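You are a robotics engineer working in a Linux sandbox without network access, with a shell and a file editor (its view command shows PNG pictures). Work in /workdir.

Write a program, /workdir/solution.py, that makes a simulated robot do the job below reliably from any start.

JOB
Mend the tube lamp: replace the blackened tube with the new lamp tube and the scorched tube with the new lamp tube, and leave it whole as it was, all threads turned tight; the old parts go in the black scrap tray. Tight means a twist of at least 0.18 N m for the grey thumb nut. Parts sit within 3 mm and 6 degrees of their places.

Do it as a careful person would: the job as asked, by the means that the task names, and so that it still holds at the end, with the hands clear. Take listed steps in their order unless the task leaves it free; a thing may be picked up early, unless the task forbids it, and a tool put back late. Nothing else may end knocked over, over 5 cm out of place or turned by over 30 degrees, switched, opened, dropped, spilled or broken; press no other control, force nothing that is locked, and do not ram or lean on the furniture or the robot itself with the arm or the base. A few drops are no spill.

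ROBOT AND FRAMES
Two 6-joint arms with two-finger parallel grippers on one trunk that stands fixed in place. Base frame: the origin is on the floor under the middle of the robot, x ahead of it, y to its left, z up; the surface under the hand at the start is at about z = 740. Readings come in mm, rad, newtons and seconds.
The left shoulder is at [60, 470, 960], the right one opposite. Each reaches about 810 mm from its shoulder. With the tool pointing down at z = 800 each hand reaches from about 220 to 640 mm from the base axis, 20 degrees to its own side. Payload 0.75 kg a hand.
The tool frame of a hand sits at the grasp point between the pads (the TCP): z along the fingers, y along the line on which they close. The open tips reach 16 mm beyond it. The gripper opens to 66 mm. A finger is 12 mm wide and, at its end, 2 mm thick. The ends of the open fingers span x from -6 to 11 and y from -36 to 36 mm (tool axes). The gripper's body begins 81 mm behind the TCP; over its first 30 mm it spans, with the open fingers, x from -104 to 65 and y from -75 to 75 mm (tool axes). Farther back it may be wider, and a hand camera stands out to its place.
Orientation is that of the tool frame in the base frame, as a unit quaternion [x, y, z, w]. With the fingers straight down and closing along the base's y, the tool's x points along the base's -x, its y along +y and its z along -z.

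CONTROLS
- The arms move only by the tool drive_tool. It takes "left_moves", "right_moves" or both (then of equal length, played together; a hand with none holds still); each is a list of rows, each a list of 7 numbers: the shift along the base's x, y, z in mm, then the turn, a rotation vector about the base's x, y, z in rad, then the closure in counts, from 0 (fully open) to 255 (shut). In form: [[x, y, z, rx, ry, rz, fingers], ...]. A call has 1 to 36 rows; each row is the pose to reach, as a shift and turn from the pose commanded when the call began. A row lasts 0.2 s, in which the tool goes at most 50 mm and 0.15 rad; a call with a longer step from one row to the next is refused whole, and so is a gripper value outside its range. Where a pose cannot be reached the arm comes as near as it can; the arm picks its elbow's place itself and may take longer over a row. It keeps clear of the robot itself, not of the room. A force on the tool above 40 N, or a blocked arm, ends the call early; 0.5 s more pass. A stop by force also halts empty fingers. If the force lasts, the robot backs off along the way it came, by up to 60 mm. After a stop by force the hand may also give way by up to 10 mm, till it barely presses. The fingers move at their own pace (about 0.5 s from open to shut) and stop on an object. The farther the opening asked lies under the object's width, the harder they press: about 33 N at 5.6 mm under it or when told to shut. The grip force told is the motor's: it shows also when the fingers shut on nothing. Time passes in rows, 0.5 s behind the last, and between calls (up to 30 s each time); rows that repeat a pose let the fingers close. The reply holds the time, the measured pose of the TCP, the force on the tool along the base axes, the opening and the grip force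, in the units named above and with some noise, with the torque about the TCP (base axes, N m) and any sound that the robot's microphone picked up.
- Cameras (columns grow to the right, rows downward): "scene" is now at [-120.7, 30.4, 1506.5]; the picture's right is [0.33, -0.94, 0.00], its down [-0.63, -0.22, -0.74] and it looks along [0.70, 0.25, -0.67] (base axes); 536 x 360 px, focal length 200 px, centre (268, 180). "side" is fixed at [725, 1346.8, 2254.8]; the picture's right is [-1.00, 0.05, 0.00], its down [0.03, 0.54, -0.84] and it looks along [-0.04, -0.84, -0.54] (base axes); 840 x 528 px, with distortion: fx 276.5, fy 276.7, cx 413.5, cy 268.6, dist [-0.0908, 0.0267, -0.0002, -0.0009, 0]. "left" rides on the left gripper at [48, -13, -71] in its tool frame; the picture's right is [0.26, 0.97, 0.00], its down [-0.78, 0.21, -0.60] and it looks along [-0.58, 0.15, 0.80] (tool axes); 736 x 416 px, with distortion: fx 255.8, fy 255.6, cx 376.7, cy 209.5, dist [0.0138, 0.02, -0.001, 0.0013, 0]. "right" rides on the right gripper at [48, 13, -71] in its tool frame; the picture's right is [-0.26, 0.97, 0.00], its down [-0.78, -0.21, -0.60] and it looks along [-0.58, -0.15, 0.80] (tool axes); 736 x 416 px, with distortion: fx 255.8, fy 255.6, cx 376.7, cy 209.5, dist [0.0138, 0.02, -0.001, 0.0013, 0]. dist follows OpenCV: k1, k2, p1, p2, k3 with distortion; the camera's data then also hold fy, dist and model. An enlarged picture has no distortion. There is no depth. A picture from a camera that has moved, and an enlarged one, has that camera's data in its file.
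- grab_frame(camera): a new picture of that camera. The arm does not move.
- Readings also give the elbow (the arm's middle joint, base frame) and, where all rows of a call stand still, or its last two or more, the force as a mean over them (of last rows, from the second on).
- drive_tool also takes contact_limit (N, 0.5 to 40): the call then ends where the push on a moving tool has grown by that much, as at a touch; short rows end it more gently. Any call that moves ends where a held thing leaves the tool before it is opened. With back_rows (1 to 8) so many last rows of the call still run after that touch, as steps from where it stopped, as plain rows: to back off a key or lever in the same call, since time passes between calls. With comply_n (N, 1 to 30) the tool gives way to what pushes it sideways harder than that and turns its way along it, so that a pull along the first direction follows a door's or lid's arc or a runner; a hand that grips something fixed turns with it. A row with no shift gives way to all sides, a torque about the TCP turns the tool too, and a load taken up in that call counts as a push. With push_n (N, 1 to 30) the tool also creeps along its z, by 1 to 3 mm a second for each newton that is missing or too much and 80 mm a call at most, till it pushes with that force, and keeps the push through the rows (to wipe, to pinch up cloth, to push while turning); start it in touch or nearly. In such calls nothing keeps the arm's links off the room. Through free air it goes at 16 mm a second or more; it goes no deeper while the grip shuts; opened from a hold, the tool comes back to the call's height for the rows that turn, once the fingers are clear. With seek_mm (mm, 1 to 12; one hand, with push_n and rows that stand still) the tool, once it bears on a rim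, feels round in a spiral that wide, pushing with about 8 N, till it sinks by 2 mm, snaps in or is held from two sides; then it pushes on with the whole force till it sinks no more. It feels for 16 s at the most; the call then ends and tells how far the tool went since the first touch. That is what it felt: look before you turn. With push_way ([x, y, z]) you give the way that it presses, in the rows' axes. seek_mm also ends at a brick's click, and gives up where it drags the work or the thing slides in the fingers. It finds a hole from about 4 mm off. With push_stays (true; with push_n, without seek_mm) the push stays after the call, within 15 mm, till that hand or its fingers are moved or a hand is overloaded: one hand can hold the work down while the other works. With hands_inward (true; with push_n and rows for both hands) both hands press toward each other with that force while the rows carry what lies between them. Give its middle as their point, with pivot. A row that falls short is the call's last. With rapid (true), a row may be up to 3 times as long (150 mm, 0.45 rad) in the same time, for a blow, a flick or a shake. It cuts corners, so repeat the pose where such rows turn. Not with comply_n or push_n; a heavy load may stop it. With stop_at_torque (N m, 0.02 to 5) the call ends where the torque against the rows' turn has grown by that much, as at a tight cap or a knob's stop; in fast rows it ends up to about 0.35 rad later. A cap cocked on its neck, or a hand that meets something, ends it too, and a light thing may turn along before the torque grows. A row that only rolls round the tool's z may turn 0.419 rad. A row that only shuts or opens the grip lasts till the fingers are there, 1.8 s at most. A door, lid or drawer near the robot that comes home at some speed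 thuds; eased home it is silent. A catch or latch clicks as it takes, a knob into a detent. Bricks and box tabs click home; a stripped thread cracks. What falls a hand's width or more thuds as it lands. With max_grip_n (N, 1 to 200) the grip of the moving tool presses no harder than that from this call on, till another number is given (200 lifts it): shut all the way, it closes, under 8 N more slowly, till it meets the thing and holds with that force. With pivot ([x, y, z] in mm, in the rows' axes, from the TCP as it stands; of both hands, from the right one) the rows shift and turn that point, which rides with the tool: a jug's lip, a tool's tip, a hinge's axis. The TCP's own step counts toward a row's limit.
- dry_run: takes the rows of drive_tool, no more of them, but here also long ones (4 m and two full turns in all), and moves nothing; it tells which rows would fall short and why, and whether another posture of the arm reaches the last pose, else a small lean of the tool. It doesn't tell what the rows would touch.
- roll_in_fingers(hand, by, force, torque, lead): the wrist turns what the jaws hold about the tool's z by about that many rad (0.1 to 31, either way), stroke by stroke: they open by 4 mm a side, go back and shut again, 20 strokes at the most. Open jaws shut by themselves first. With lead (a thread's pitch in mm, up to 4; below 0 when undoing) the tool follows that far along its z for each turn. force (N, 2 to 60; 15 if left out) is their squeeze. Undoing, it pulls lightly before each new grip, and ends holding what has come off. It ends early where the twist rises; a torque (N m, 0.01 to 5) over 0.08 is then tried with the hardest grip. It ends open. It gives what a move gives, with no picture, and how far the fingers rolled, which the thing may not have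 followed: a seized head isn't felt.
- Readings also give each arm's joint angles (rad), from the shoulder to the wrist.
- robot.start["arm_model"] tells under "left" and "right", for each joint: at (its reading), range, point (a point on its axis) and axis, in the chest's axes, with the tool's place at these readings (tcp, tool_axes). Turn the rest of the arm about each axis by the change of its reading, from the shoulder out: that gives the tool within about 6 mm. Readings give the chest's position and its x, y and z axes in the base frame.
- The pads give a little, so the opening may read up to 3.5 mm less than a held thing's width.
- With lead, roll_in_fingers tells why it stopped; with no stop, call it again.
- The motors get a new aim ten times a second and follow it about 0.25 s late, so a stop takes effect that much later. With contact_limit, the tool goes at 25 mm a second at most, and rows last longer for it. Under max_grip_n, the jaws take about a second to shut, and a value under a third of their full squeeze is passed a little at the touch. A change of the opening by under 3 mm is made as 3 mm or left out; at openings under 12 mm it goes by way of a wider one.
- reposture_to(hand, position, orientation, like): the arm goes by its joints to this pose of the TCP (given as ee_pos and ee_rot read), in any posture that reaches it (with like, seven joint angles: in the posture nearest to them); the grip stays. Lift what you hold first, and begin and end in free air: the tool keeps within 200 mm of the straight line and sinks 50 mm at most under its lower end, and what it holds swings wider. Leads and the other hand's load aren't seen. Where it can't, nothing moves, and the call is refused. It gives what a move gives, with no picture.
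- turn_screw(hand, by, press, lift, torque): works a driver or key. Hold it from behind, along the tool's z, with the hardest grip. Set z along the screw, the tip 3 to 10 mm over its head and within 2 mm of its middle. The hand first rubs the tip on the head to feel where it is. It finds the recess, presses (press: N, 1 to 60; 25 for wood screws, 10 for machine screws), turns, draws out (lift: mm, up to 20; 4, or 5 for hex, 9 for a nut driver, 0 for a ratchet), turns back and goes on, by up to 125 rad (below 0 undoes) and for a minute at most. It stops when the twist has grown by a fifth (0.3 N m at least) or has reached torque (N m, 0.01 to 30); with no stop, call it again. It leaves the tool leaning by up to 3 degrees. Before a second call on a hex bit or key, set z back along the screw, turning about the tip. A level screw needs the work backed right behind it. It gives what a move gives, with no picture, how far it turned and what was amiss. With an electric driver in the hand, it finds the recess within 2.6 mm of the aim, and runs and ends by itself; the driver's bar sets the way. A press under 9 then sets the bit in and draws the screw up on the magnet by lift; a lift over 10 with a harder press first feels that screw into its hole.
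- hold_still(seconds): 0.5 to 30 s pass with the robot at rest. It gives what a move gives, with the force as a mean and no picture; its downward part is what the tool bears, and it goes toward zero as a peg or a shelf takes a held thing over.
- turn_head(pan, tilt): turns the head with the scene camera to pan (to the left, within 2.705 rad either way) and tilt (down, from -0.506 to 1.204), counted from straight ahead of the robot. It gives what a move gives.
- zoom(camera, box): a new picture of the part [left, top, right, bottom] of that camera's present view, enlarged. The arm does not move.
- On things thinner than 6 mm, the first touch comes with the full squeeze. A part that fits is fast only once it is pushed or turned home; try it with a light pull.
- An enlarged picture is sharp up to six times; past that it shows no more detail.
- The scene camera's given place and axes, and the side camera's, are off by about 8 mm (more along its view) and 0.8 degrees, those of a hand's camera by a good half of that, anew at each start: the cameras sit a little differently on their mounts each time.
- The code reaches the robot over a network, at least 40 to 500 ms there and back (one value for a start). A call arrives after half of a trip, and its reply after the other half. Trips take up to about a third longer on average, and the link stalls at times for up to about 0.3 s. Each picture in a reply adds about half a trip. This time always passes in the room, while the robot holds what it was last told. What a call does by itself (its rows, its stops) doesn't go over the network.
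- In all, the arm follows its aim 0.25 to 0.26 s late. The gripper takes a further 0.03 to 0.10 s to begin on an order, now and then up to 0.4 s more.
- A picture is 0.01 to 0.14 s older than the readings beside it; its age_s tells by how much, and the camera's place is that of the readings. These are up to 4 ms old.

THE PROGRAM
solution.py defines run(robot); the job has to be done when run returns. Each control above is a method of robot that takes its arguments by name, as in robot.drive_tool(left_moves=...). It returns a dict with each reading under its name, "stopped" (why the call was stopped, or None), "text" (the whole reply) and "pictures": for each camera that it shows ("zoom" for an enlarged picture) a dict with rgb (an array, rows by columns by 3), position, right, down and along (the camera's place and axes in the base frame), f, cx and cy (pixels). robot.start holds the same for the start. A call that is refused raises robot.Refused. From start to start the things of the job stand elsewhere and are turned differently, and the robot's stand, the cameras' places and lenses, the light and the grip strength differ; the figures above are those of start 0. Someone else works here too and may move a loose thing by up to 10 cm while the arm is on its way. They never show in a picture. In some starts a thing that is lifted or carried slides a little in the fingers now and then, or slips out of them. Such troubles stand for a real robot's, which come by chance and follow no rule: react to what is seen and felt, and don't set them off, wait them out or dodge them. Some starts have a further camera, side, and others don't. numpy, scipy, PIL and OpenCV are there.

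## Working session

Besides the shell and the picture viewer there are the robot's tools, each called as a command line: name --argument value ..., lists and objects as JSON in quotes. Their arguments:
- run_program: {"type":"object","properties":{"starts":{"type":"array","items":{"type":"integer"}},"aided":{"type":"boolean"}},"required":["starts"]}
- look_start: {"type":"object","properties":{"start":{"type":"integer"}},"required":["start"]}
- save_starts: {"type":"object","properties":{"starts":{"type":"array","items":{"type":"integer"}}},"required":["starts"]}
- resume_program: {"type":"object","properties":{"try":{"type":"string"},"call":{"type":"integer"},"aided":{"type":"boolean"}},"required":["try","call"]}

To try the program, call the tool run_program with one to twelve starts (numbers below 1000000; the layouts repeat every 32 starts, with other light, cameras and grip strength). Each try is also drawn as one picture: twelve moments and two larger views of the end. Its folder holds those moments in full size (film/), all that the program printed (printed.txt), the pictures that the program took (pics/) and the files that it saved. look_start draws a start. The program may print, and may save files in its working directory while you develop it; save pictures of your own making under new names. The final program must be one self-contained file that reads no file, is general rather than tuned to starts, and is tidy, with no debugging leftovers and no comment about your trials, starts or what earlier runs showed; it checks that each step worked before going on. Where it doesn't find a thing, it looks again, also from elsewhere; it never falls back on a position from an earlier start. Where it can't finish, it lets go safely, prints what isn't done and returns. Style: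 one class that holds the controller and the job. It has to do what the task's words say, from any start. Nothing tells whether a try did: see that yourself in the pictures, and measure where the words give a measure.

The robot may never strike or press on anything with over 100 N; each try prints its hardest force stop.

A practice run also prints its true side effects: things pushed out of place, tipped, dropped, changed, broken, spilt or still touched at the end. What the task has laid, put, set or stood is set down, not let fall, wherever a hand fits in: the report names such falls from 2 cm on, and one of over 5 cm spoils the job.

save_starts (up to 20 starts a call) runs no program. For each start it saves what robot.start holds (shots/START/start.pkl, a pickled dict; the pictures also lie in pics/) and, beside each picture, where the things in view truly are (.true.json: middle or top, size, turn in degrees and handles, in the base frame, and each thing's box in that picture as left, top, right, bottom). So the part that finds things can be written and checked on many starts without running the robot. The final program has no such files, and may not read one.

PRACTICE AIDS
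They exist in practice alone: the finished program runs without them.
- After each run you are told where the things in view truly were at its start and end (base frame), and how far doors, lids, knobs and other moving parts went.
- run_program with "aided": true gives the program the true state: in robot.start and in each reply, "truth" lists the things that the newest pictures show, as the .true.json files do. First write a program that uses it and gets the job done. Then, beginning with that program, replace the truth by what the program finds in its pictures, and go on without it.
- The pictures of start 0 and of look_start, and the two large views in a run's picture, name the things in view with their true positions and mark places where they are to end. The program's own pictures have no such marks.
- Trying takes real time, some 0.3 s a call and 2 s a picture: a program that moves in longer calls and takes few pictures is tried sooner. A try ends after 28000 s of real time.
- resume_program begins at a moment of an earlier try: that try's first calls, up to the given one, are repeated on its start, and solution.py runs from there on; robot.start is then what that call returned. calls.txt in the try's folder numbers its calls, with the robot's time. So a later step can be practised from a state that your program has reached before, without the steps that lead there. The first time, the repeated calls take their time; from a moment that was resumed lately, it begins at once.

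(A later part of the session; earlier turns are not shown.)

```bash
cd /workdir && sed -n 270,530p src/g_job.py; cat dev/devlib.py; cat dev/all.py; cat mk.sh ev.sh
```

```text
            self.move(arm, seat @ shift(*lead_in[1]) @ inverse(arm.held), speed=25)
        else:
            raise InterruptedError(f"the {plate.name} doesn't go down")
        self.let_go(arm)
        self.move(arm, shift(z=60) @ self.tool(arm), speed=60)
        view = self.look(arm)
        frame, part = (locate(view, shape, resting(lamp), (4, 4, 3, 1, 1.5, 1.5), 12) for shape in (shape_with, plate.shape))
        print("   sits", difference(part.pose @ shift(z=90), frame.pose @ shift(z=90)), frame.share, part.share)  #D
        plate.mounted, lamp.shape = True, shape_with
        self.loose = [thing for thing in self.loose if thing is not plate]
        self.park(arm)

    # ---- tubes

    def make_tube(self, name, pose):
        return make_thing(name, tube_model(), TUBE_BOX, pose, width=30.8, squeeze=200, slip=(0.7, 4, 4, 4, 1, 1), droop=shift())

    def spent_sockets(self):
        """The sockets of the blackened and of the scorched tube, told by the colour of the glass near the base."""
        arm, lamp, colours = self.left, self.lamp, {}
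        for x in (-40, 40, 0):
            self.hover(arm, lamp, pinch([x, 30, 170], 90, 15), OPEN)
            view = self.look(arm)
            for k, socket in enumerate(SOCKETS):
                points = [[s * 7.2, y, 4] for s in SIDES for y in range(-53, -29, 3)]
                colours.setdefault(k, []).extend(sample(view, apply(lamp.pose @ socket, points)))
            if min(map(len, colours.values())) > 10:
                shades = np.array([np.percentile(colours[k], 35, axis=0) for k in range(4)])
                order = np.argsort(shades.mean(1))
                print("shades", shades.ravel())  #D
                if shades[order[1]].mean() < 0.8 * shades[order[2]].mean():
                    self.park(arm)
                    return sorted(order[:2], key=lambda k: tint(shades[k]).sum())
        raise RuntimeError("the spent tubes can't be told from the sound ones")

    def tube_offset(self, socket):
        """Where the tube in the left hand is from its seat, after a fresh look at both."""
        arm = self.left
        arm.thing.shape = tube_model(with_plug=False)
        self.fix_held(arm)
        arm.thing.shape = tube_model()
        self.fix(arm, self.lamp, 15, (4, 4, 2, 0.5, 0.5, 1.5))
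        return (inverse(self.lamp.pose @ SOCKETS[socket]) @ self.tool(arm) @ arm.held)[:3, 3]

    def at_socket(self, socket, *offset):
        return self.lamp.pose @ SOCKETS[socket] @ shift(*offset) @ inverse(self.left.held)

    def pull_tube(self, tube, socket):
        """Draw a tube out of its socket and lift it out of the lamp."""
        arm, lamp = self.left, self.lamp
        self.hold_lamp(socket, 6)
        self.close_in(arm, lamp, SOCKETS[socket] @ BASE_GRIP, 44)
        self.filled.discard(socket)
        lamp.shape = open_lamp(self.filled)
        tube.pose = lamp.pose @ SOCKETS[socket] @ tube.droop
        self.grasp(arm, tube)
        self.move(arm, shift(*-18 * lamp.pose[:3, 1]) @ self.tool(arm), speed=10, free=False, force=-5 * Z)
        offset = self.tube_offset(socket)
        self.show(arm, f"pulled {offset}", lamp.pose)  #D
        self.tubes("pulled")  #D
        if offset[1] > -4:
            self.move(arm, self.tool(arm), free=False)
            raise InterruptedError(f"the {tube.name} is still in its socket")
        tube.mounted = False
        self.settle(arm, self.at_socket(socket, 0, -18, 0), 1.5)
        self.move(arm, self.at_socket(socket, 0, -18, 30), self.at_socket(socket, 0, -18, 70), speed=40)
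        self.release_lamp()

    def hand_over(self, tube):
        """The right hand takes the tube by its glass, from the side away from the left hand."""
        giver, taker = self.left, self.right
        self.travel(taker, HANDOVER @ GLASS_GRIP @ shift(z=-150))
        self.grip(taker, 56)
        self.travel(giver, HANDOVER @ inverse(giver.held))
        self.fix_held(giver)
        tube.pose = self.tool(giver) @ giver.held
        for back, reach in ((90, 70), (35, 25)):
            self.move(taker, tube.pose @ GLASS_GRIP @ shift(z=-back), speed=60)
            view = self.look(taker)
            fit = locate(view, tube.shape, tube.pose, np.array((10, 10, 10, 3, 3, 3)) * back / 90, reach)
            self.debug("offered", view, tube.shape, fit, tube.pose)  #D
            if fit.share < 0.5:
                raise InterruptedError(f"the right hand doesn't see the {tube.name}")
            tube.pose = fit.pose
        self.move(taker, tube.pose @ GLASS_GRIP, speed=30)
        self.settle(taker, tube.pose @ GLASS_GRIP, 1.2, 2)
        self.show(taker, "at glass", tube.pose @ GLASS_GRIP)  #D
        if abs(self.grip(taker, 0, 15) - 25.5) > 3.5:
            raise InterruptedError(f"the right hand missed the {tube.name}")
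        taker.thing, taker.held, giver.thing, tube.width = tube, inverse(self.tool(taker)) @ tube.pose, None, self.width(taker)
        self.grip(giver, 50)
        self.move(giver, self.tool(giver) @ shift(z=-70), speed=60)
        self.park(giver)

    def discard_tube(self, tube, socket, lane):
        if tube.mounted:
            self.pull_tube(tube, socket)
        if not self.holder_of(tube):
            self.pick(self.left, tube, BASE_GRIP)
        if self.left.thing:
            self.hand_over(tube)
        arm = self.right
        self.fix_held(arm)
        lies = [shift(24 * lane, 0, 14) @ turn(Z, yaw) @ shift(y=63) @ turn(Y, 180) for yaw in (0, 180)]
        lie = max(lies, key=lambda lie: self.margin(arm, self.scrap.pose @ lie @ inverse(arm.held)))
        for height in (150, 70):
            self.hover(arm, self.scrap, shift(z=height) @ lie @ inverse(arm.held))
        self.put_down(arm, self.scrap.pose @ lie, 9)
        self.park(arm)

    def push_tube_home(self, socket):
        """Push harder and harder, rocking the tube a little, till it is heard to snap in."""
        arm, seat = self.left, self.lamp.pose @ SOCKETS[socket]
        self.replies = ""
        for force in np.linspace(5, min(6800 / (waist_lever(arm, seat) + 1), 22), 7):
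            for tilts in ([0], [2.5, -2.5, 0]):
                goals = [seat @ turn(X, tilt) @ inverse(arm.held) for tilt in tilts]
                self.move(arm, *goals, speed=15, free=False, force=force * seat[:3, 1])
                T = inverse(seat) @ self.tool(arm) @ arm.held; self.show(arm, f"push {force:.0f} {T[:3, 3]} {np.degrees(rotvec(T))}", self.lamp.pose)  #D
                if "snap" in self.replies:
                    return

    def tube_is_seated(self, socket):
        """A tube that hasn't latched creeps out of its socket and droops."""
        view = self.look(self.left)
        seat = locate(view, self.lamp.shape, self.lamp.pose, (4, 4, 2, 0.5, 0.5, 1.5), 15).pose @ SOCKETS[socket]
        fits = [locate(view, tube_model(with_plug=False), seat @ pose, (1, 2, 0.7, 1.5, 0.5, 1), 8) for pose in (shift(), DROOP)]
        offset = inverse(seat) @ max(fits, key=lambda fit: fit.score).pose
        print("   seated?", offset[:3, 3], np.degrees(rotvec(offset)), [round(f.score) for f in fits], "snap" in self.replies)  #D
        return offset[1, 3] > -1.1 and rotvec(offset)[0] < 0.03

    def enter_socket(self, socket):
        arm = self.left
        self.hover(arm, self.lamp, SOCKETS[socket] @ shift(0, -18, 70) @ inverse(arm.held))
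        self.move(arm, self.at_socket(socket, 0, -18, 32), speed=50)
        self.tube_offset(socket)
        self.settle(arm, self.at_socket(socket, 0, -18, 30), 1.2, 2)
        for x, z, _ in NUDGES:
            self.move(arm, self.at_socket(socket, x, -18, z), speed=25)
            self.tube_offset(socket)
            self.settle(arm, self.at_socket(socket, x, -16, z), 0.6)
            self.move(arm, self.at_socket(socket, x, -7, z), speed=10, free=False)
            offset = self.tube_offset(socket)
            self.show(arm, f"entered {offset}", self.lamp.pose)  #D
            if offset[1] > -10.8:
                return
        self.move(arm, self.at_socket(socket, 0, -18, 0), speed=25)
        raise InterruptedError("the new tube doesn't enter its socket")

    def fit_tube(self, tube, socket):
        arm, lamp = self.left, self.lamp
        if tube.mounted and "snap" not in self.replies:
            self.pull_tube(tube, socket)
        if not tube.mounted:
            if not arm.thing:
                self.pick(arm, tube, BASE_GRIP)
                self.move(arm, within_reach(arm, shift(z=100) @ self.tool(arm)))
            self.hold_lamp(socket, -6)
            self.enter_socket(socket)
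            tube.mounted, tube.droop = True, DROOP
            self.loose = [thing for thing in self.loose if thing is not tube]
            self.push_tube_home(socket)
            self.move(arm, self.tool(arm), free=False)
            self.let_go(arm, 13)
            self.move(arm, shift(z=25) @ self.tool(arm), speed=50)
            self.tubes("let go")  #D
            seated = self.tube_is_seated(socket) or "snap" in self.replies
            self.move(arm, shift(z=35) @ self.tool(arm), speed=50)
            self.release_lamp()
            if not seated:
                raise InterruptedError("the new tube doesn't latch")
        self.filled.add(socket)
        lamp.shape = open_lamp(self.filled)

    # ---- the job

    def holder_of(self, thing):
        return next((arm for arm in self.arms if arm.thing is thing), None)

    def stand_back(self):
        """Take the hands off the work; they keep what they carry."""
        for arm in self.arms:
            if not arm.thing or arm.thing.mounted:
                self.let_go(arm)
            self.move(arm, within_reach(arm, shift(z=max(900 - self.tool(arm)[2, 3], 5)) @ self.tool(arm)), speed=50, free=False)
            if not arm.thing or not hasattr(arm.thing, "grips"):
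                self.park(arm)

    def attempt(self, step, *arguments):
        """Do a step; after a mishap, stand back and try again."""
        for count in range(5):
            try:
                if count:
                    self.stand_back()
                return step(*arguments)
            except InterruptedError as mishap:
                print("Trying again:", mishap)
        raise RuntimeError("a step failed five times")

    def open_up(self):
        self.nuts = [make_thing("nut", nut_model(), NUT_BOX, self.lamp.pose, width=24.4, squeeze=25, slip=(2, 1, 2, 1, 1, 0.1),
                                side=side, height=0.0, mounted=True) for side in SIDES]
        self.reflector = make_thing("reflector", reflector_model(), REFLECTOR_BOX, self.lamp.pose, width=7.2, squeeze=200,
                                    slip=(5, 0.7, 3, 1.5, 3, 1), grips=[shift(z=-30) @ grip for grip in self.hood.grips], mounted=True,
                                    tilts=(0, -5, 5), doubt=(6, 6, 3, 2.5, 1, 2))
        self.hood.mounted = True
        self.filled = set(range(4))
        for nut in self.nuts:
            self.attempt(self.remove_nut, nut)
        self.checkpoint("nuts")  #D
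        self.attempt(self.remove_plate, self.hood, self.hood_place, open_lamp(reflector=True))
        self.attempt(self.remove_plate, self.reflector, resting(self.hood) @ shift(z=51), open_lamp(self.filled))

    def change_tubes(self):
        spares = [self.make_tube("new tube", self.stock.pose @ slot) for slot in SLOTS]
        self.loose += spares
        sockets = self.attempt(self.spent_sockets)
        for name, socket, spare, lane in zip(("blackened tube", "scorched tube"), sockets, spares, SIDES):
            old = self.make_tube(name, self.lamp.pose @ SOCKETS[socket])
            old.mounted = True
            self.attempt(self.discard_tube, old, socket, lane)
            self.attempt(self.fit_tube, spare, socket)
            self.checkpoint(name[:5])  #D
        for arm in self.arms:
            self.park(arm)

    def close_up(self):
        self.attempt(self.refit_plate, self.reflector, [(0, 5, 50), (0, 5, 12), (0, 0, 8)], open_lamp(reflector=True))
        self.attempt(self.refit_plate, self.hood, [(0, -2, 45), (0, -2, 25), (0, -2, 16), (0, 0, 15)], closed_lamp())
        self.checkpoint("hood")  #D
        for nut in self.nuts:
            self.attempt(self.refit_nut, nut)

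    def give_up(self):
        """Lay down what the hands carry and take them clear."""
        for step in (self.stand_back, *[partial(self.lay_aside, arm) for arm in self.arms]):
            try:
                step()
            except (RuntimeError, InterruptedError) as trouble:
                print("While letting go:", trouble)

    def lay_aside(self, arm):
        if arm.thing:
            self.put_down(arm, self.bare_place(arm))
        self.park(arm)

    def mend(self):
        steps = [(self.survey, "find the lamp"), (self.map_table, "find the trays"), (self.arrange_bench, "make room"),
                 (self.open_up, "open the lamp"), (self.change_tubes, "change the tubes"),
                 (self.close_up, "close the lamp"), (self.put_lamp_home, "put the lamp back in its place")]
        for k, (step, _) in enumerate(steps):
            try:
                step()
                self.checkpoint(step.__name__)  #D
            except (RuntimeError, InterruptedError) as trouble:
                traceback.print_exc(file=sys.stdout)  #D
                print(f"Stopped because {trouble}. Not done: {'; '.join(words for _, words in steps[k:])}.")
                return self.give_up()
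        print("The lamp is mended.")

# ---- dev only
import pickle, time, sys, contextlib, traceback, base64, zlib
np.set_printoptions(precision=1, suppress=True, linewidth=190)
def draw(view, items, sc=1):
    im = cv2.resize(cv2.cvtColor(view.picture['rgb'], cv2.COLOR_RGB2BGR), None, fx=sc, fy=sc, interpolation=cv2.INTER_CUBIC)
    for shape, pose in items:
        s = project(view, shape, pose)
        if not len(s.index): continue
        find_edges(view, s, 3); miss = abs(s.found - (s.spots * s.normal).sum(1)[:, None]); good = ((miss < 1.3) & (s.belief > 0)).any(1)
        for p, g, c in zip(s.spots, good, s.clear):
            if c: cv2.circle(im, tuple(np.int32(((p + .5) * sc - .5) * 16)), 13, (0, 170, 0) if g else (0, 0, 255), -1, cv2.LINE_AA, 4)
    return im
class Dev(Mender):
    def __init__(s, robot):
        s.truth = robot.start.get('truth'); s.ncall = 0; s.log = []; s.moves = []
        class Tap:
            start = robot.start
            Refused = robot.Refused
            def __getattr__(t, name):
                def f(**k):
                    s.ncall += 1
                    r = getattr(robot, name)(**k)
                    if r.get('truth'): s.truth = r['truth']
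                    extra = [l for l in r['text'].split('\n') if not l.startswith(('time_s', 'left_', 'right_', 'chest', 'head pan', 'picture', 'stops so far')) and 'joints allow' not in l and l.strip()]
                    if extra and name != 'grab_frame': print(f'    <{s.ncall}>', ' '.join(extra)[:200])
                    return r
                return f
        super().__init__(Tap())
    def look(s, arm, masked=True):
        v = super().look(arm, masked)
        v.n = s.ncall
        p = {k: x for k, x in v.picture.items() if k != 'rgb'}
        s.log.append(dict(n=s.ncall, arm=arm.name, q=v.q, offsets=arm.offsets.copy(), camera=arm.camera.copy(), width=v.width, picture=p, held=arm.held if arm.thing else None, lamp=s.lamp and s.lamp.pose, items=[]))
        return v
    def note(s, arm, goal, free):
        r = s.reading
        s.moves.append(dict(n=s.ncall, arm=arm.name, q=s.joints(arm), goal=goal, cmd=arm.command.copy(), way=arm.way.copy(), free=free, F=r[arm.name + '_wrist_force'], T=r[arm.name + '_torque']))
    def debug(s, tag, view, shape, fit, before):
        d = inverse(before @ shift(*shape.centre)) @ fit.pose @ shift(*shape.centre)
        print(f'  [{view.n}] {view.arm.name[0]} {tag} share {fit.share:.2f} sup {fit.support:.0f} sc {fit.score:.0f} moved', d[:3, 3], np.degrees(rotvec(d)))
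        for e in s.log:
            if e['n'] == view.n: e['items'].append((tag, inverse(view.pose) @ fit.pose))
        cv2.imwrite(f'd{view.n:04d}_{tag.replace(" ", "_")}.jpg', draw(view, [(shape, fit.pose)]))
    def show(s, arm, tag='', frame=np.eye(4)):
        r = s.reading; T = inverse(frame) @ s.tool(arm); h = arm.name
        print(f"[{s.ncall}] {h[0]} {tag} t={r['time_s']:.0f} p={T[:3,3]} F={np.array(r[h+'_wrist_force'])} Tz={r[h+'_torque'][2]} w={r[h+'_gripper_width']} f={r[h+'_finger_force']}")
    def tubes(s, tag):
        if s.truth is None: return
        s.look(s.left); T = s.truth or []
        L = [t for t in T if t['name'] == 'tube lamp']
        print('   TRUTH', tag, L and (L[0]['centre'], L[0]['yaw']), [(t['centre'], t['yaw'], t['tilt']) for t in T if t['name'] == 'lamp tube'])
    def checkpoint(s, name):
        st = {k: v for k, v in s.__dict__.items() if k not in ('robot', 'reading', 'views', 'moves', 'log', 'truth', 'replies')}
        pickle.dump(st, open(f'state_{name}.pkl', 'wb')); print('CHECKPOINT', name, s.ncall, s.reading['time_s'])
    def restore(s):
        n = s.ncall; s.__dict__.update(pickle.loads(zlib.decompress(base64.b64decode(STATE)))); s.ncall += n
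        for t in [s.lamp, s.hood, s.reflector, s.stock, s.scrap, *getattr(s, 'nuts', [])]:
            if t: vars(t).update({**vars(make_thing('', 0, 0, t.pose)), **vars(t)})
        if s.reflector: s.reflector.tilts, s.reflector.doubt = (0, -5, 5), (6, 6, 3, 2.5, 1, 2)
    def dump(s):
        pickle.dump(dict(views=s.log, moves=s.moves), open('log.pkl', 'wb'))
def develop(robot, *steps):
    with open('out.txt', 'w', buffering=1) as out, contextlib.redirect_stdout(out):
        m = Dev(robot)
        try:
            if 'STATE' in globals(): m.restore()
            for step in steps:
                step(m) if callable(step) else (getattr(m, step)(), m.checkpoint(step))
            print('ALL DONE')
        except Exception: traceback.print_exc(file=out)
        finally: m.dump()
def run(robot):
    develop(robot, lambda m: m.mend())
#!/bin/bash
# usage: mk.sh dev/xN.py [state.pkl] -> solution.py with dev tail
cat src/[a-y]_*.py dev/devlib.py > lib.py; cp lib.py solution.py
if [ -n "$2" ]; then python3 -c "
import base64,zlib,sys; print('STATE=%r'%base64.b64encode(zlib.compress(open('$2','rb').read())))" >> solution.py; fi
cat $1 >> solution.py; python3 -m py_compile solution.py
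#!/bin/bash
# key events of runs
for r in "$@"; do echo "== $r"; grep -E "Trying|Stopped|While|Error|stopped in|heard|mended|seated\?|holder|^plan" $r/out.txt | sed -E 's/; the commanded pose.*//; s/\(the readings.*stop\)//; s/ +/ /g' | cut -c1-${W:-150}; done
```

```bash
cd /workdir && cat src/a_geo.py src/c_models.py
```

```text
"""Mend the tube lamp. Lengths are in mm, angles in rad unless a name says degrees."""
from functools import partial
from itertools import product
from types import SimpleNamespace as Record

import cv2
import numpy as np
from scipy.optimize import least_squares
from scipy.spatial import KDTree
from scipy.spatial.transform import Rotation

X, Y, Z = np.eye(3)
TABLE = 740.0


# ---------------------------------------------------------------- geometry

def shift(x=0.0, y=0.0, z=0.0):
    pose = np.eye(4)
    pose[:3, 3] = x, y, z
    return pose


def rotation(vector):
    pose = np.eye(4)
    pose[:3, :3] = cv2.Rodrigues(np.array(vector, float))[0]
    return pose


def turn(axis, degrees):
    return rotation(axis * np.radians(degrees))


def about(point, pose):
    """The motion `pose`, made about a point."""
    return shift(*point) @ pose @ shift(*-np.asarray(point, float))


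def inverse(pose):
    result = np.eye(4)
    result[:3, :3] = pose[:3, :3].T
    result[:3, 3] = -pose[:3, :3].T @ pose[:3, 3]
    return result


def apply(pose, points):
    return np.asarray(points, float) @ pose[:3, :3].T + pose[:3, 3]


def rotvec(pose):
    return Rotation.from_matrix(pose[:3, :3]).as_rotvec()


def difference(goal, pose):
    """Shift and turn, in the common frame, that lead from pose to goal."""
    return np.r_[goal[:3, 3] - pose[:3, 3], rotvec(goal @ inverse(pose))]


def norm(vector):
    return float(np.linalg.norm(vector))


def unit(vectors):
    return vectors / (np.linalg.norm(vectors, axis=-1, keepdims=True) + 1e-12)


def wrap(degrees):
    return (degrees + 180) % 360 - 180


def yaw_of(pose):
    return np.degrees(np.arctan2(pose[1, 0], pose[0, 0]))


def on_table(x, y, yaw):
    return shift(x, y, TABLE) @ turn(Z, yaw)


def levelled(pose):
    return shift(*pose[:3, 3]) @ turn(Z, yaw_of(pose))


def hand(point, heading, lean=0.0):
    """Tool pose, fingers down; the camera looks, and the fingers lean, toward the heading."""
    return shift(*point) @ turn(Z, heading) @ turn(Y, 180 - lean)


def pinch(point, heading, lean=0.0):
    """Tool pose with the pads' middle over a point and the lowest fingertip at its height."""
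    pose = hand([0, 0, 0], heading, lean)
    pad, low = apply(pose, [3, 0, 9]), apply(pose, [[0, 0, 16], [9.6, 0, 16]])[:, 2].min()
    return shift(*(np.asarray(point) - [pad[0], pad[1], low])) @ pose


def lattice(low, high, pitch):
    """Points that fill a box."""
    ticks = (np.linspace(a, b, int((b - a) / pitch) + 2) for a, b in zip(low, high))
    return np.stack(np.meshgrid(*ticks), -1).reshape(-1, len(low))


def ease(count):
    return (1 - np.cos(np.pi * np.arange(1, count + 1) / count)) / 2


# ---------------------------------------------------------------- the arms

UPPER, OFFSET, FOREARM, WRIST, REACH = 300.0, 59.7, 300.0, 199.7, 603.0
JOINTS = [0, 1, 3, 4, 5, 6]
STIFFNESS = np.array([62.0, 300, 300, 60, 160, 9])
JOINT_LOW = np.array([-2.6, -1.4, 0.40, -1.9, 0.25, -2.97])
JOINT_HIGH = np.array([2.6, 1.17, 2.90, 1.9, 2.13, 2.97])
HAND_BOXES = (((-29, -45, -70), (27, 45, -35)), ((-30, -78, -97), (30, 78, -70)), ((30, -36, -100), (65, 36, -62)),
              ((-104, -35, -140), (-30, 35, -85)), ((-36, -42, -240), (36, 42, -97)))
HAND_POINTS = np.concatenate([lattice(*box, 22) for box in HAND_BOXES])


def chain(arm, q):
    """The frames of the six joints and of the tool."""
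    frames = [shift(*arm.shoulder) @ rotation(arm.sign * q[0] * Z)]
    for step, axis, angle in ((shift(), Y, q[1]), (shift(OFFSET, 0, UPPER), Y, q[2]),
                              (shift(z=FOREARM), arm.sign * Z, q[3]), (shift(), Y, q[4]),
                              (shift(), arm.sign * Z, q[5]), (shift(z=WRIST), Z, 0.0)):
        frames.append(frames[-1] @ step @ rotation(axis * angle))
    return frames


def forward(arm, q):
    return chain(arm, q)[-1]


def jacobian(arm, q):
    frames = chain(arm, q)
    roll = arm.sign * Z
    axes = [f[:3, :3] @ a for f, a in zip(frames, (roll, Y, Y, roll, Y, roll))]
    return np.array([np.r_[np.cross(a, frames[-1][:3, 3] - f[:3, 3]), a]
                     for f, a in zip(frames, axes)]).T


def solve(arm, pose):
    """Joint angles for a tool pose, or for a stack of poses; one too far away gives a straight elbow."""
    wrist = pose[..., :3, 3] - WRIST * pose[..., :3, 2] - arm.shoulder
    azimuth = np.arctan2(wrist[..., 1], wrist[..., 0])
    upper, kink = np.hypot(OFFSET, UPPER), np.arctan2(OFFSET, UPPER)
    elbow = np.arccos(np.clip(((wrist ** 2).sum(-1) - upper ** 2 - FOREARM ** 2) / (2 * upper * FOREARM), -1, 1))
    lift = (np.arctan2(np.hypot(wrist[..., 0], wrist[..., 1]), wrist[..., 2])
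            - np.arctan2(FOREARM * np.sin(elbow), upper + FOREARM * np.cos(elbow)))
    forearm = Rotation.from_euler("ZY", np.stack([azimuth, lift + elbow], -1)).as_matrix()
    m = np.moveaxis(forearm.swapaxes(-1, -2) @ pose[..., :3, :3], (-2, -1), (0, 1))
    return np.stack([arm.sign * azimuth, lift - kink, elbow + kink, arm.sign * np.arctan2(m[1, 2], m[0, 2]),
                     np.arccos(np.clip(m[2, 2], -1, 1)), arm.sign * np.arctan2(m[2, 1], -m[2, 0])], -1)


def gravity(q):
    """Levers of the arm's own weight at each joint, in m."""
    fore = np.sin(q[1] + q[2])
    grip = fore * np.cos(q[4]) + np.cos(q[1] + q[2]) * np.sin(q[4]) * np.cos(q[3])
    elbow = 0.3 * fore + 0.07 * grip
    return np.array([0, 0.3 * np.sin(q[1]) + 0.06 * np.cos(q[1]) + elbow * 0.7, elbow,
                     0.3 * fore * np.sin(q[4]) * np.sin(q[3]), 0.3 * grip, 0])


def hand_points(poses):
    poses = np.array(poses)
    return HAND_POINTS @ poses[:, :3, :3].swapaxes(1, 2) + poses[:, None, :3, 3]


def hand_gaps(poses, others):
    """How far a hand at each of a stack of poses stays from one at any of the other poses, up to 60 mm."""
    distances, _ = KDTree(hand_points(others).reshape(-1, 3)).query(hand_points(poses), distance_upper_bound=60)
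    return np.minimum(distances.min(1), 60)


def facing(arm, poses):
    """The poses' places, turned about the vertical so that their x points away from the arm's shoulder."""
    outward = unit((poses[..., :3, 3] - arm.shoulder) * [1, 1, 0])
    result = poses.copy()
    result[..., :3, :3] = np.stack([outward, np.cross(Z, outward), 0 * outward + Z], -1)
    return result


def waist_lever(arm, poses):
    """The lever that a push along a pose's y has about the arm's first joint, which is the softest."""
    return abs(np.cross(poses[..., :3, 3] - arm.shoulder, poses[..., :3, 1])[..., 2])


def within_reach(arm, pose):
    """The pose, drawn in level toward the shoulder as far as the arm's length demands."""
    wrist = apply(pose, -WRIST * Z) - arm.shoulder
    excess = norm(wrist[:2]) - np.sqrt(max((REACH - 4) ** 2 - wrist[2] ** 2, 0))
    return shift(*-max(excess, 0) * unit(wrist[:2])) @ pose


# ---------------------------------------------------------------- the map of the table

MAP_LOW, MAP_HIGH, MAP_CELL = np.array([150.0, -750.0]), np.array([900.0, 950.0]), 5.0
MAP_POINTS = np.dstack([*np.meshgrid(*(np.arange(a, b, MAP_CELL) for a, b in zip(MAP_LOW, MAP_HIGH))),
                        np.full(((MAP_HIGH - MAP_LOW) / MAP_CELL).astype(int)[::-1], TABLE)])



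def corners(low, high):
    return np.array([[x, y, z] for x in (low[0], high[0]) for y in (low[1], high[1]) for z in (low[2], high[2])], float)


def footprint(pose, box, grow=0.0):
    cells = (apply(pose, corners(*np.array(box) + [[-grow], [grow]]))[:, :2] - MAP_LOW) / MAP_CELL
    covered = np.zeros(MAP_POINTS.shape[:2], np.uint8)
    return cv2.fillConvexPoly(covered, cv2.convexHull(cells.round().astype(np.int32)), 1) > 0


def depths(region):
    """How far each cell lies inside a region of the map; below zero outside it."""
    inside = np.pad(region, 1).astype(np.uint8)
    distance = cv2.distanceTransform(inside, cv2.DIST_L2, 5) - cv2.distanceTransform(1 - inside, cv2.DIST_L2, 5)
    return distance[1:-1, 1:-1] * MAP_CELL


def map_values(field, points):
    cells = np.clip(((points[..., :2] - MAP_LOW) / MAP_CELL).round().astype(int), 0, np.array(field.shape[::-1]) - 1)
    return field[cells[..., 1], cells[..., 0]]


def least(field, poses, box):
    """The least value of a map under a box, for each of a stack of poses."""
    points = lattice(box[0][:2], box[1][:2], 30) @ poses[:, :2, :2].swapaxes(1, 2) + poses[:, None, :2, 3]
    return map_values(field, points).min(1)


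def arrange(points, yaws):
    """A stack of level poses: each of the points with each of the yaws."""
    poses = np.repeat([turn(Z, yaw) for yaw in yaws], len(points), 0)
    poses[:, :3, 3] = np.tile(points, (len(yaws), 1))
    return poses

# ---------------------------------------------------------------- the things

SIDES = (-1, 1)
STUD_X, FLANGE, STUD_TOP = 122.0, 108.0, 119.0
NUT_RADIUS, NUT_HEIGHT = 12.6, 14.0
SLOTS = [shift(x, 60, 22) for x in (-29, 29)]
SOCKETS = [shift(x, 85, 66) for x in (-75, -25, 25, 75)]
LAMP_BOX = (-135, -87, 0), (135, 153, 118)
HOOD_BOX = (-133, -85, 88.5), (133, 85, 134)
REFLECTOR_BOX = (-113, -75, 58), (113, 75, 100)
TRAY_BOX = (-66, -105, 0), (66, 105, 29)
TUBE_BOX = (-16, -140, -10), (16, 13, 10)
NUT_BOX = (-13, -13, 0), (13, 13, 14)
P = dict(cw=64.0, cl=104.0, ch=29.0, ci=0.5, hw=132.3, hd=83.7, fx=110.0, arch=7.6, lip=89.0, hx=39.5, hy=9.1, hz=134.0, hr=4.0, rz=108.3, ry=149.1, rx=130.6,
         lx=100.2, l0=96.2, l1=141.2, wo=132.0, wi=113.6, wf=84.0, wz=87.7, bi=76.7, bz=88.5, li=108.0, lz=84.0,
         bw=16.0, bh=10.0, bl=24.0, br=3.0, gx=7.2, gr=6.0, gl=140.0, pw=6.6, ph=5.4, pl=13.0, tz=66.0, ty=85.0, t1=25.0, t2=75.0,
         fw=112.8, fd=74.6, fz=85.6, fhx=25.0, fhy=4.0, fhz=100.0, sw=105.0, sz=58.0, holer=3.2, nr=12.6, nh=3.3)


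def finger_model(width):
    edges = []
    for s in SIDES:
        inner = width / 2
        edges += [line([-1.4, s * (inner + 0.4), 12], [-21.6, s * (inner + 5.9), -44], [Z], 30, kind="outline"),
                  line([10, s * (inner + 2.8), 14.2], [16.4, s * (inner + 16), -17], [Z], 24, kind="outline"),
                  line([1.4, s * inner, 15.95], [8.2, s * inner, 15.95], [Z], 8, kind="outline")]
    return model(edges)


def finger_hulls(width):
    blade = [[-1, -0.7, 17], [10.5, -0.7, 17], [10.5, 3, 17], [17, 16, -14], [20, 22, -35], [19, 4.5, -35],
             [-29, 6, -58], [-29, 20, -58]]
    root = [[18, 5, -30], [18, 28, -30], [25, 5, -38], [25, 28, -38], [27, 6, -50], [27, 32, -50],
            [22, 7, -62], [26, 45, -64], [-29, 7, -62], [-29, 45, -62]]
    return [(np.array(hull) + width / 2 * Y) * [1, s, 1] for s in SIDES for hull in (blade, root)]


def hood_edges(p=P):
    g = Record(**p)
    across = np.linspace(-0.97, 0.97, 40)
    edges = []
    for s in SIDES:
        edges += [line([s * g.hw, -g.hd, FLANGE], [s * g.hw, g.hd, FLANGE], [Z, s * X], 30),
                  line([s * g.hw, -g.hd, g.lip], [s * g.hw, g.hd, g.lip], [s * X], 20),
                  line([s * g.fx, -g.hd, FLANGE], [s * g.fx, g.hd, FLANGE], [Z], 24, kind="seam"),
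                  line([-g.hx + 3, s * (g.hy - g.hr), g.hz - g.hr], [g.hx - 3, s * (g.hy - g.hr), g.hz - g.hr], [Z, s * Y], 14, radius=g.hr),
                  line([s * (g.hx - g.hr), -g.hy + 2, g.hz - g.hr], [s * (g.hx - g.hr), g.hy - 2, g.hz - g.hr], [Z, s * X], 4, radius=g.hr),
                  edge(np.c_[across * g.fx, 0 * across + s * g.hd, FLANGE + g.arch * (1 - across ** 2)], X, [Z, s * Y]),
                  line([-g.hw, s * g.hd, g.lip], [g.hw, s * g.hd, g.lip], [s * Y], 40)]
        edges += [line([s * g.fx, t * g.hd, FLANGE], [s * g.hw, t * g.hd, FLANGE], [Z, t * Y], 5) for t in SIDES]
    solids = [([-g.hw, -g.hd, g.lip], [g.hw, g.hd, FLANGE]), ([-g.hx, -g.hy, 110], [g.hx, g.hy, g.hz - 1]),
              ([-70, -g.hd, 100], [70, g.hd, FLANGE + 0.7 * g.arch])]
    return edges, solids


def rear_edges(p=P):
    g = Record(**p)
    edges = [line([-g.rx + 3, g.ry - 2, g.rz - 2], [g.rx - 3, g.ry - 2, g.rz - 2], [Z, Y], 40, radius=2)]
    edges += [line([-g.lx, y, g.rz], [g.lx, y, g.rz], [Z], 30) for y in (g.l0, g.l1)]
    for s in SIDES:
        edges += [line([s * (g.rx - 2), g.hd + 3, g.rz - 2], [s * (g.rx - 2), g.ry - 3, g.rz - 2], [Z, s * X], 12, radius=2),
                  line([s * g.lx, g.l0, g.rz], [s * g.lx, g.l1, g.rz], [Z], 8)]
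    return edges, [([-g.rx, g.hd - 1, 0], [g.rx, g.ry, g.rz])]


def closed_lamp(p=P):
    (hood, hood_solids), (rear, rear_solids) = hood_edges(p), rear_edges(p)
    return model(hood + rear, hood_solids + rear_solids, (0, 0, FLANGE))


def frame_edges(p=P):
    g = Record(**p)
    edges = [line([-g.wo, -g.wf, g.wz], [g.wo, -g.wf, g.wz], [Z, -Y], 40),
             line([-105, -g.bi, g.bz], [105, -g.bi, g.bz], [Z, Y], 34)]
    solids = [([-g.wo, -g.wf, 80], [g.wo, -g.bi, g.bz])]
    for s in SIDES:
        edges += [line([s * g.wo, -g.wf, g.wz], [s * g.wo, 84, g.wz], [Z, s * X], 30),
                  line([s * g.wi, -75, g.wz], [s * g.wi, 80, g.wz], [Z, -s * X], 30)]
        edges += [line([s * STUD_X, 0, g.wz + 4], [s * STUD_X, 0, STUD_TOP - 1], [face], 6, radius=3 * t, kind="outline")
                  for t in SIDES for face in [0 * Z]]
        solids.append(np.sort([[s * g.wi, -g.wf, 0], [s * g.wo, 84, g.wz]], 0))
    return edges, solids


def box_edges(low, high, radius=0.0, pitch=3.0):
    """The twelve edges of a box, rounded by a radius."""
    middle, half = (np.array(low) + high) / 2, (np.array(high) - low) / 2 - radius
    edges = []
    for along, a, b in ((X, Y, Z), (Y, Z, X), (Z, X, Y)):
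        count = max(3, int(2 * round(half @ along) / pitch))
        for s in SIDES:
            for t in SIDES:
                edges.append(line(middle + half * (s * a + t * b - along), middle + half * (s * a + t * b + along),
                                  [s * a, t * b], count, radius=radius))
    return edges


def tube_edges(p=P, with_plug=False):
    """The tube, with the origin where its plug leaves its base and the plug along y."""
    g = Record(**p)
    base, plug = ([-g.bw, -g.bl, -g.bh], [g.bw, 0, g.bh]), ([-g.pw, 0, -g.ph], [g.pw, g.pl, g.ph])
    edges = box_edges(*base, radius=g.br, pitch=2.7) + box_edges(*plug, pitch=2.7) * with_plug
    for s in SIDES:
        edges += [line([s * g.gx, -g.bl - 2, 0], [s * g.gx, 5 - g.gl, 0], [0 * Z], 24, radius=t * g.gr, kind="outline") for t in SIDES]
        edges.append(line([s * g.gx - 3, 3 - g.gl, 0], [s * g.gx + 3, 3 - g.gl, 0], [-Y], 3, radius=3, kind="outline"))
    glass = [([s * g.gx - 4.6, 2 - g.gl, -4.6], [s * g.gx + 4.6, -g.bl, 4.6]) for s in SIDES]
    return edges, [base, plug, *glass]


def tube_model(with_plug=True):
    return model(*tube_edges(with_plug=with_plug), (0, -12, 0))


def moved(edges, solids, offset):
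    return [{**e, "points": e["points"] + offset} for e in edges], [np.array(s) + offset for s in solids]


def reflector_edges(p=P):
    g = Record(**p)
    handle = [-g.fhx, -g.fhy, g.fz], [g.fhx, g.fhy, g.fhz]
    edges = box_edges(*handle)
    for s in SIDES:
        edges += [line([s * g.fw, -g.fd, g.fz], [s * g.fw, g.fd, g.fz], [Z], 30),
                  line([-g.fw, s * g.fd, g.fz], [g.fw, s * g.fd, g.fz], [Z], 44)]
    return edges, [handle]


def reflector_model():
    return model(*reflector_edges(), (0, 0, 86))


def open_lamp(sockets=(), reflector=False):
    """The lamp without its hood, with its reflector or with tubes in the given sockets."""
    parts = [frame_edges(), rear_edges(), *[moved(*tube_edges(), SOCKETS[k][:3, 3]) for k in sockets]]
    parts += [reflector_edges()] if reflector else []
    return model(sum((edges for edges, _ in parts), []), sum((solids for _, solids in parts), []), (0, 20, 88))


def hood_model(p=P):
    edges, solids = hood_edges(p)
    return model(edges + [ring([s * STUD_X, 0, FLANGE], p["holer"], 10) for s in SIDES], solids, (0, 0, FLANGE))


def nut_model(p=P):
    return model([ring(NUT_HEIGHT * Z, p["nr"], 32), ring(NUT_HEIGHT * Z, p["nh"], 10)], centre=(0, 0, NUT_HEIGHT))


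def scrap_model(p=P):
    edges = []
    for out, half, length in ((X, p["cw"], p["cl"]), (Y, p["cl"], p["cw"])):
        for way in (-out, out):
            along = (length - 10) * np.cross(Z, way)
            for middle, face in ((half * way + p["ch"] * Z, 0.15 * Z - way), ((half - p["ci"]) * way, way)):
                edges.append(line(middle - along, middle + along, [face], round(length / 20) * 8, kind="rim"))
    return model(edges, centre=(0, 0, 29))


def stock_model():
    """The blue tray with the new tubes in it."""
    edges, solids = [], []
    for across, along, half, length in ((X, Y, 65, 90), (Y, X, 100, 55)):
        for out in (-across, across):
            for inset, z, faces in ((0, 11.5, [Z, out]), (3, 11.5, [Z, -out]), (2, 0, [out])):
                middle = (half - inset) * out + z * Z
                edges.append(line(middle - length * along, middle + length * along, faces, length // 3 + 3))
    for slot in SLOTS:
        tube, tube_solids = moved(*tube_edges(with_plug=True), slot[:3, 3])
        edges, solids = edges + tube, solids + tube_solids
    return model(edges, solids, (0, 0, 20))
```

```bash
cd /workdir && cat src/b_vision.py; ls runs | tail -20; ls runs/034_start73 | head -20
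```

```text
# ---------------------------------------------------------------- edge models and pictures

def edge(points, along, faces, radius=0.0, kind="edge"):
    """Samples of one edge. kind: edge, seam (a dark line), rim (dark to its left) or outline (of a cylinder)."""
    points = np.array(points, float)
    spread = lambda value: np.broadcast_to(np.array(value, float), points.shape)
    fill = lambda value: np.full(len(points), value)
    return dict(points=points, along=spread(along), face1=spread(faces[0]), face2=spread(faces[-1]),
                radius=fill(float(radius)), seam=fill(kind == "seam"), rim=fill(kind == "rim"),
                outline=fill(kind == "outline"),
                pitch=fill(np.linalg.norm(np.diff(points, axis=0), axis=1).mean()))


def line(start, end, faces, count, **options):
    start, end = np.array(start, float), np.array(end, float)
    steps = (np.arange(count)[:, None] + 0.5) / count
    return edge(start + steps * (end - start), unit(end - start), faces, **options)


def ring(centre, radius, count, faces=(Z,)):
    angles = np.arange(count) * 2 * np.pi / count
    radial = np.c_[np.cos(angles), np.sin(angles), 0 * angles]
    return edge(centre + radius * radial, np.cross(Z, radial), [radial if f is None else f for f in faces])


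def model(edges, solids=(), centre=(0, 0, 0)):
    fields = {key: np.concatenate([e[key] for e in edges]) for key in edges[0]}
    return Record(solids=[np.array(s, float) for s in solids], centre=np.array(centre, float), **fields)


def hidden(points, eye, solids):
    sight = eye - points
    sight[abs(sight) < 1e-6] = 1e-6
    length = np.linalg.norm(sight, axis=1)
    result = np.zeros(len(points), bool)
    for low, high in solids:
        a, b = (low + 0.7 - points) / sight, (high - 0.7 - points) / sight
        enter, leave = np.minimum(a, b).max(1), np.maximum(a, b).min(1)
        result |= (leave > np.maximum(enter, 0)) & (enter < 1) & (leave * length > 1.5)
    return result


def seen_from(shape, eye):
    """The model's edge points as they appear from an eye, and which of them show."""
    sight = unit(eye - shape.points)
    a, b = (sight * shape.face1).sum(1), (sight * shape.face2).sum(1)
    outward = unit(np.cross(sight, shape.along))
    outward *= np.where(((shape.face1 + shape.face2) * outward).sum(1) < 0, -1, 1)[:, None]
    shows = np.where(shape.radius != 0, (np.minimum(a, b) < 0.1) & (np.maximum(a, b) > -0.1),
                     np.maximum(a, b) > 0.08) | shape.outline
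    points = shape.points + outward * shape.radius[:, None]
    return points, shows & ~hidden(points, eye, shape.solids)


def make_view(picture, pose):
    image = cv2.GaussianBlur(np.ascontiguousarray(picture["rgb"], np.uint8), (0, 0), 0.8)
    return Record(pose=pose, image=image, size=np.array(image.shape[1::-1]),
                  focal=np.array([picture["f"], picture.get("fy", picture["f"])], float),
                  centre=np.array([picture["cx"], picture["cy"]]) - 0.5,
                  lens=np.array(picture.get("dist", np.zeros(5)), float),
                  blocked=np.zeros(image.shape[:2], np.uint8))


def pixels(view, points):
    local = apply(inverse(view.pose), points)
    depth = np.maximum(local[..., 2], 2.0)
    x, y, k = local[..., 0] / depth, local[..., 1] / depth, view.lens
    r = np.minimum(x * x + y * y, 4)
    scale = 1 + r * (k[0] + r * k[1])
    return np.stack([x * scale + 2 * k[2] * x * y + k[3] * (r + 2 * x * x),
                     y * scale + k[2] * (r + 2 * y * y) + 2 * k[3] * x * y], -1) * view.focal + view.centre


def in_picture(view, spots, margin=4):
    return ((spots > margin) & (spots < view.size - 1 - margin)).all(-1)


def is_clear(view, spots):
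    cells = np.clip(spots, 0, view.size - 1).astype(int)
    return in_picture(view, spots) & (view.blocked[cells[..., 1], cells[..., 0]] == 0)


def block(view, points):
    """Mark what the convex hull of the points covers in a view."""
    spots = np.clip(pixels(view, points), -20000, 20000)
    cv2.fillConvexPoly(view.blocked, cv2.convexHull(spots.astype(np.int32)), 1)


def project(view, shape, pose):
    points, shows = seen_from(shape, apply(inverse(pose), view.pose[:3, 3]))
    world = apply(pose, points)
    depth = apply(inverse(view.pose), world)[:, 2]
    spots = pixels(view, world)
    tangent = pixels(view, world + shape.along @ pose[:3, :3].T) - spots
    length = np.linalg.norm(tangent, axis=1)
    shows &= (depth > 20) & (length * depth > 0.2 * view.focal[0]) & in_picture(view, spots)
    index = np.flatnonzero(shows)
    return Record(index=index, points=points[index], spots=spots[index], seam=shape.seam[index], rim=shape.rim[index],
                  normal=unit(tangent[index])[:, ::-1] * [-1, 1], clear=is_clear(view, spots[index]),
                  weight=np.minimum(1, length * shape.pitch / 5)[index])


def find_edges(view, samples, reach):
    """The four strongest edges across each sample: their places along its normal, and a belief in each."""
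    steps = np.arange(-reach - 2, reach + 3)
    grid = (samples.spots[:, None] + steps[:, None] * samples.normal[:, None]).astype(np.float32)
    side = (samples.normal[:, None, ::-1] * [1, -1]).astype(np.float32)
    profile = np.mean([cv2.remap(view.image, grid + k * side, None, cv2.INTER_LINEAR, borderMode=cv2.BORDER_REPLICATE)
                       for k in (-3, -1.5, 0, 1.5, 3)], axis=0, dtype=np.float32)
    blocked = cv2.remap(view.blocked, grid, None, cv2.INTER_NEAREST, borderValue=1)[:, 2:-2]
    grey = np.pad(profile.mean(2), ((0, 0), (1, 1)), "edge")
    strength = np.where(samples.seam[:, None], np.minimum(grey[:, 4:], grey[:, :-4]) - grey[:, 2:-2],
                        np.linalg.norm(profile[:, 2:] - profile[:, :-2], axis=2) / 2)
    strength = np.where(samples.rim[:, None], grey[:, 3:-1] - grey[:, 1:-3] - 8, strength)
    a, b, c = strength[:, :-2], strength[:, 1:-1], strength[:, 2:]
    peaks = np.where((b >= a) & (b > c) & (b > 2) & (blocked == 0), b, 0) * samples.clear[:, None]
    places = steps[2:-2] + 0.5 * (a - c) / np.minimum(a - 2 * b + c, -1e-6)
    best = np.argsort(-peaks, axis=1)[:, :4]
    peaks = np.take_along_axis(peaks, best, 1)
    samples.found = (samples.spots * samples.normal).sum(1)[:, None] + np.take_along_axis(places, best, 1)
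    samples.belief = peaks / (peaks + 5)


def track(views, shape, guess, doubt, reaches=(14, 7, 4, 3), start=None):
    """Fit a model's pose to the edges in the views. doubt: mm and degrees along the model's axes."""
    prior = np.diag(1 / np.r_[doubt[:3], np.radians(doubt[3:])] ** 2)
    pose = guess if start is None else start
    offset = about(-shape.centre, inverse(guess) @ pose)
    x = np.r_[offset[:3, 3], rotvec(offset)]
    for reach in reaches:
        used = [(view, project(view, shape, pose)) for view in views]
        used = [(view, s) for view, s in used if s.clear.sum() > 3]
        if not used:
            return Record(pose=guess, score=0.0, share=0.0, support=0.0, used=[], spread=np.array(doubt))
        for view, s in used:
            find_edges(view, s, reach)
        for blur in np.geomspace(reach * 0.6, max(reach * 0.22, 0.7), 5):
            matrix, pull = prior.copy(), -prior @ x
            for view, s in used:
                probes = s.points + np.vstack([np.zeros(3), 0.1 * np.eye(3)])[:, None]
                across = (pixels(view, apply(pose, probes)) * s.normal).sum(2)
                slope = (across[1:] - across[0]).T / 0.1
                s.rows = np.c_[slope, np.cross(s.points - shape.centre, slope)]
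                s.miss = s.found - across[0][:, None]
                match = s.belief * np.exp(-0.5 * (s.miss / blur) ** 2)
                s.match = match / (match.sum(1)[:, None] + 0.15)
                weight = 0.3 * s.weight / blur ** 2
                matrix += s.rows.T @ (s.rows * (weight * s.match.sum(1))[:, None])
                pull += s.rows.T @ (weight * (s.match * s.miss).sum(1))
            x = x + np.linalg.solve(matrix, pull)
            pose = guess @ about(shape.centre, shift(*x[:3]) @ rotation(x[3:]))
    weight = np.concatenate([s.weight * s.clear for _, s in used])
    match = np.concatenate([s.match.max(1) for _, s in used])
    support = weight @ (match > 0.5)
    return Record(pose=pose, score=weight @ (1.5 * match - 0.5) - 0.5 * x @ prior @ x, used=used,
                  share=support / weight.sum(), support=support,
                  spread=np.sqrt(np.diag(np.linalg.inv(matrix))) * [1, 1, 1, 57.3, 57.3, 57.3])


def edge_maps(image, blocked, blur):
    """For eight directions, how much of an edge with that normal lies near each pixel."""
    gx, gy = cv2.Sobel(image, cv2.CV_32F, 1, 0) / 8, cv2.Sobel(image, cv2.CV_32F, 0, 1) / 8
    total = np.sqrt((gx ** 2 + gy ** 2).sum(2))
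    maps = []
    for angle in np.arange(8) * np.pi / 8:
        part = np.linalg.norm(gx * np.float32(np.cos(angle)) + gy * np.float32(np.sin(angle)), axis=2)
        part = np.where((part > 0.93 * total) & (blocked == 0), part / (part + 6), 0).astype(np.float32)
        maps.append(cv2.GaussianBlur(cv2.dilate(part, np.ones((3, 3))), (0, 0), blur))
    return np.array(maps)


def direction_bins(normals):
    return np.round(np.arctan2(normals[:, 1], normals[:, 0]) / np.pi * 8).astype(int) % 8


def peaks_of(score, count, apart=9):
    rows, columns = np.nonzero(score == cv2.dilate(score, np.ones((apart, apart))))
    order = np.argsort(-score[rows, columns])[:count]
    return list(zip(rows[order], columns[order]))


def locate(view, shape, guess, doubt, reach=30, swing=False):
    """Like track, but first slides the model over the picture by up to `reach` pixels.

    With swing, the camera's own turn is in doubt as well as the thing's place."""
    maps = np.pad(edge_maps(view.image, view.blocked, 2), ((0, 0), (reach, reach), (reach, reach)))
    eye, centre = view.pose[:3, 3], apply(guess, shape.centre)
    sight, leeway = unit(centre - eye), guess[:3, :3] * doubt[:3]
    slope = (pixels(view, centre + 0.01 * leeway.T) - pixels(view, centre)).T / 0.01
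    gain = leeway @ np.linalg.pinv(slope)
    depth_step = sight * min(10, 1 / norm(np.linalg.solve(leeway, sight)))
    starts = []
    for nearer in (0, -1, 1):
        for spin in (0, -doubt[5], doubt[5]):
            base = shift(*nearer * depth_step) @ guess @ about(shape.centre, turn(Z, spin))
            s = project(view, shape, base)
            score = np.zeros((2 * reach + 1, 2 * reach + 1), np.float32)
            for (u, v), k, weight in zip(s.spots.astype(int) + reach, direction_bins(s.normal), s.weight):
                score += weight * maps[k, v - reach:v + reach + 1, u - reach:u + reach + 1]
            for v, u in peaks_of(score, 3):
                slide = gain @ [u - reach, v - reach]
                starts.append((score[v, u], shift(*slide) @ base))
                if swing:
                    starts.append((score[v, u], about(eye, rotation(np.cross(sight, unit(centre + slide - eye)))) @ base))
    starts = [guess] + [pose for _, pose in sorted(starts, key=lambda start: -start[0])[:16 if swing else 8]]
    best = max((track([view], shape, guess, doubt, (8, 4, 3), start) for start in starts), key=lambda fit: fit.score)
    return max(best, track([view], shape, guess, doubt, start=best.pose), key=lambda fit: fit.score)


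def top_view(view, height, low, high, cell):
    """The view laid on a level plane: the picture, and where it shows nothing."""
    xs, ys = np.meshgrid(np.arange(low[0], high[0], cell), np.arange(low[1], high[1], cell))
    points = np.dstack([xs, ys, np.full(xs.shape, height)])
    spots = pixels(view, points)
    steep = unit(view.pose[:3, 3] - points)[..., 2] > 0.5
    shown = is_clear(view, spots) & steep & (apply(inverse(view.pose), points)[..., 2] > 20)
    return cv2.remap(view.image, spots.astype(np.float32), None, cv2.INTER_LINEAR), (~shown).astype(np.uint8)


def search(view, shape, low, high, yaws, cell, count, floor=TABLE):
    """Places where a model might stand on a floor, from a view laid on the plane of its top."""
    level = shape.centre[2]
    points, shows = seen_from(shape, shape.centre + 2000 * Z)
    shows &= (abs(points[:, 2] - level) < 10) & (abs(shape.along[:, 2]) < 0.5)
    margin = int(np.linalg.norm(points[shows, :2], axis=1).max() / cell) + 2
    image, blind = top_view(view, floor + level, np.array(low) - margin * cell, np.array(high) + margin * cell, cell)
    blind = cv2.dilate(blind, np.ones((3, 3)))
    maps = np.where(blind, np.float32(0.08), edge_maps(image, blind, 1.5))
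    height, width = np.array(blind.shape) - 2 * margin
    scores = np.zeros((len(yaws), height, width), np.float32)
    for score, yaw in zip(scores, yaws):
        spots = np.round(apply(turn(Z, yaw), points[shows])[:, :2] / cell).astype(int) + margin
        bins = direction_bins(apply(turn(Z, yaw + 90), shape.along[shows]))
        for (u, v), k, pitch in zip(spots, bins, shape.pitch[shows]):
            score += np.float32(pitch) * maps[k, v:v + height, u:u + width]
    return [shift(low[0] + u * cell, low[1] + v * cell, floor) @ turn(Z, yaws[scores[:, v, u].argmax()])
            for v, u in peaks_of(scores.max(0), count, 5)]


def tint(colours):
    """Redness and yellowness, whatever the brightness."""
    return -np.diff(np.log(np.asarray(colours) + 8.0), axis=-1)


def wood_likeness(views, lamp):
    """For one camera's views laid on the table: near 1 where they show wood, less elsewhere, nan where blind."""
    label = apply(lamp, [[s * 115, y, FLANGE] for s in SIDES for y in (105, 120, 135)])
    white = np.median(tint(np.concatenate([sample(view, label) for view in views] + [[[200] * 3]])), axis=0)
    tints = []
    for view in views:
        view = Record(**{**vars(view), "blocked": view.blocked.copy()})
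        block(view, apply(lamp, corners(*LAMP_BOX)))
        image, blind = top_view(view, TABLE, MAP_LOW, MAP_HIGH, MAP_CELL)
        tints.append(np.where((blind | (image.min(2) > 215))[..., None], np.nan, tint(image) - white).astype(np.float32))
    tints = np.array(tints)
    middle = tints[:, (abs(MAP_POINTS[..., :2] - [450, 150]) < [150, 500]).all(2)].reshape(-1, 2)
    wood = np.median(middle[middle[:, 1] > np.nanmedian(middle[:, 1])], axis=0)
    return (tints @ wood - abs(tints @ [wood[1], -wood[0]])) / (wood @ wood)


def sample(view, points):
    spots = pixels(view, points)
    cells = spots[is_clear(view, spots)].round().astype(int)
    return view.image[cells[:, 1], cells[:, 0]]

027_start27
027_start29
027_start31
028_start18
028_start28
028_start6
028_start7
029_start6
030_start6
031_start6
032_start6
033_start6
034_start66
034_start70
034_start73
034_start82
034_start84
034_start87
034_start92
034_start93
calls.txt
d0065_fix_lamp.jpg
d0067_fix_lamp.jpg
d0069_fix_lamp.jpg
d0076_fix_lamp.jpg
d0080_fix_lamp.jpg
d0082_fix_lamp.jpg
d0084_fix_lamp.jpg
d0087_fix_lamp.jpg
d0091_fix_lamp.jpg
d0094_fix_lamp.jpg
d0098_fix_lamp.jpg
d0101_fix_lamp.jpg
d0106_fix_lamp.jpg
d0113_fix_lamp.jpg
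d0121_held_nut.jpg
d0129_fix_lamp.jpg
d0131_fix_lamp.jpg
d0133_fix_lamp.jpg
d0135_fix_lamp.jpg
```

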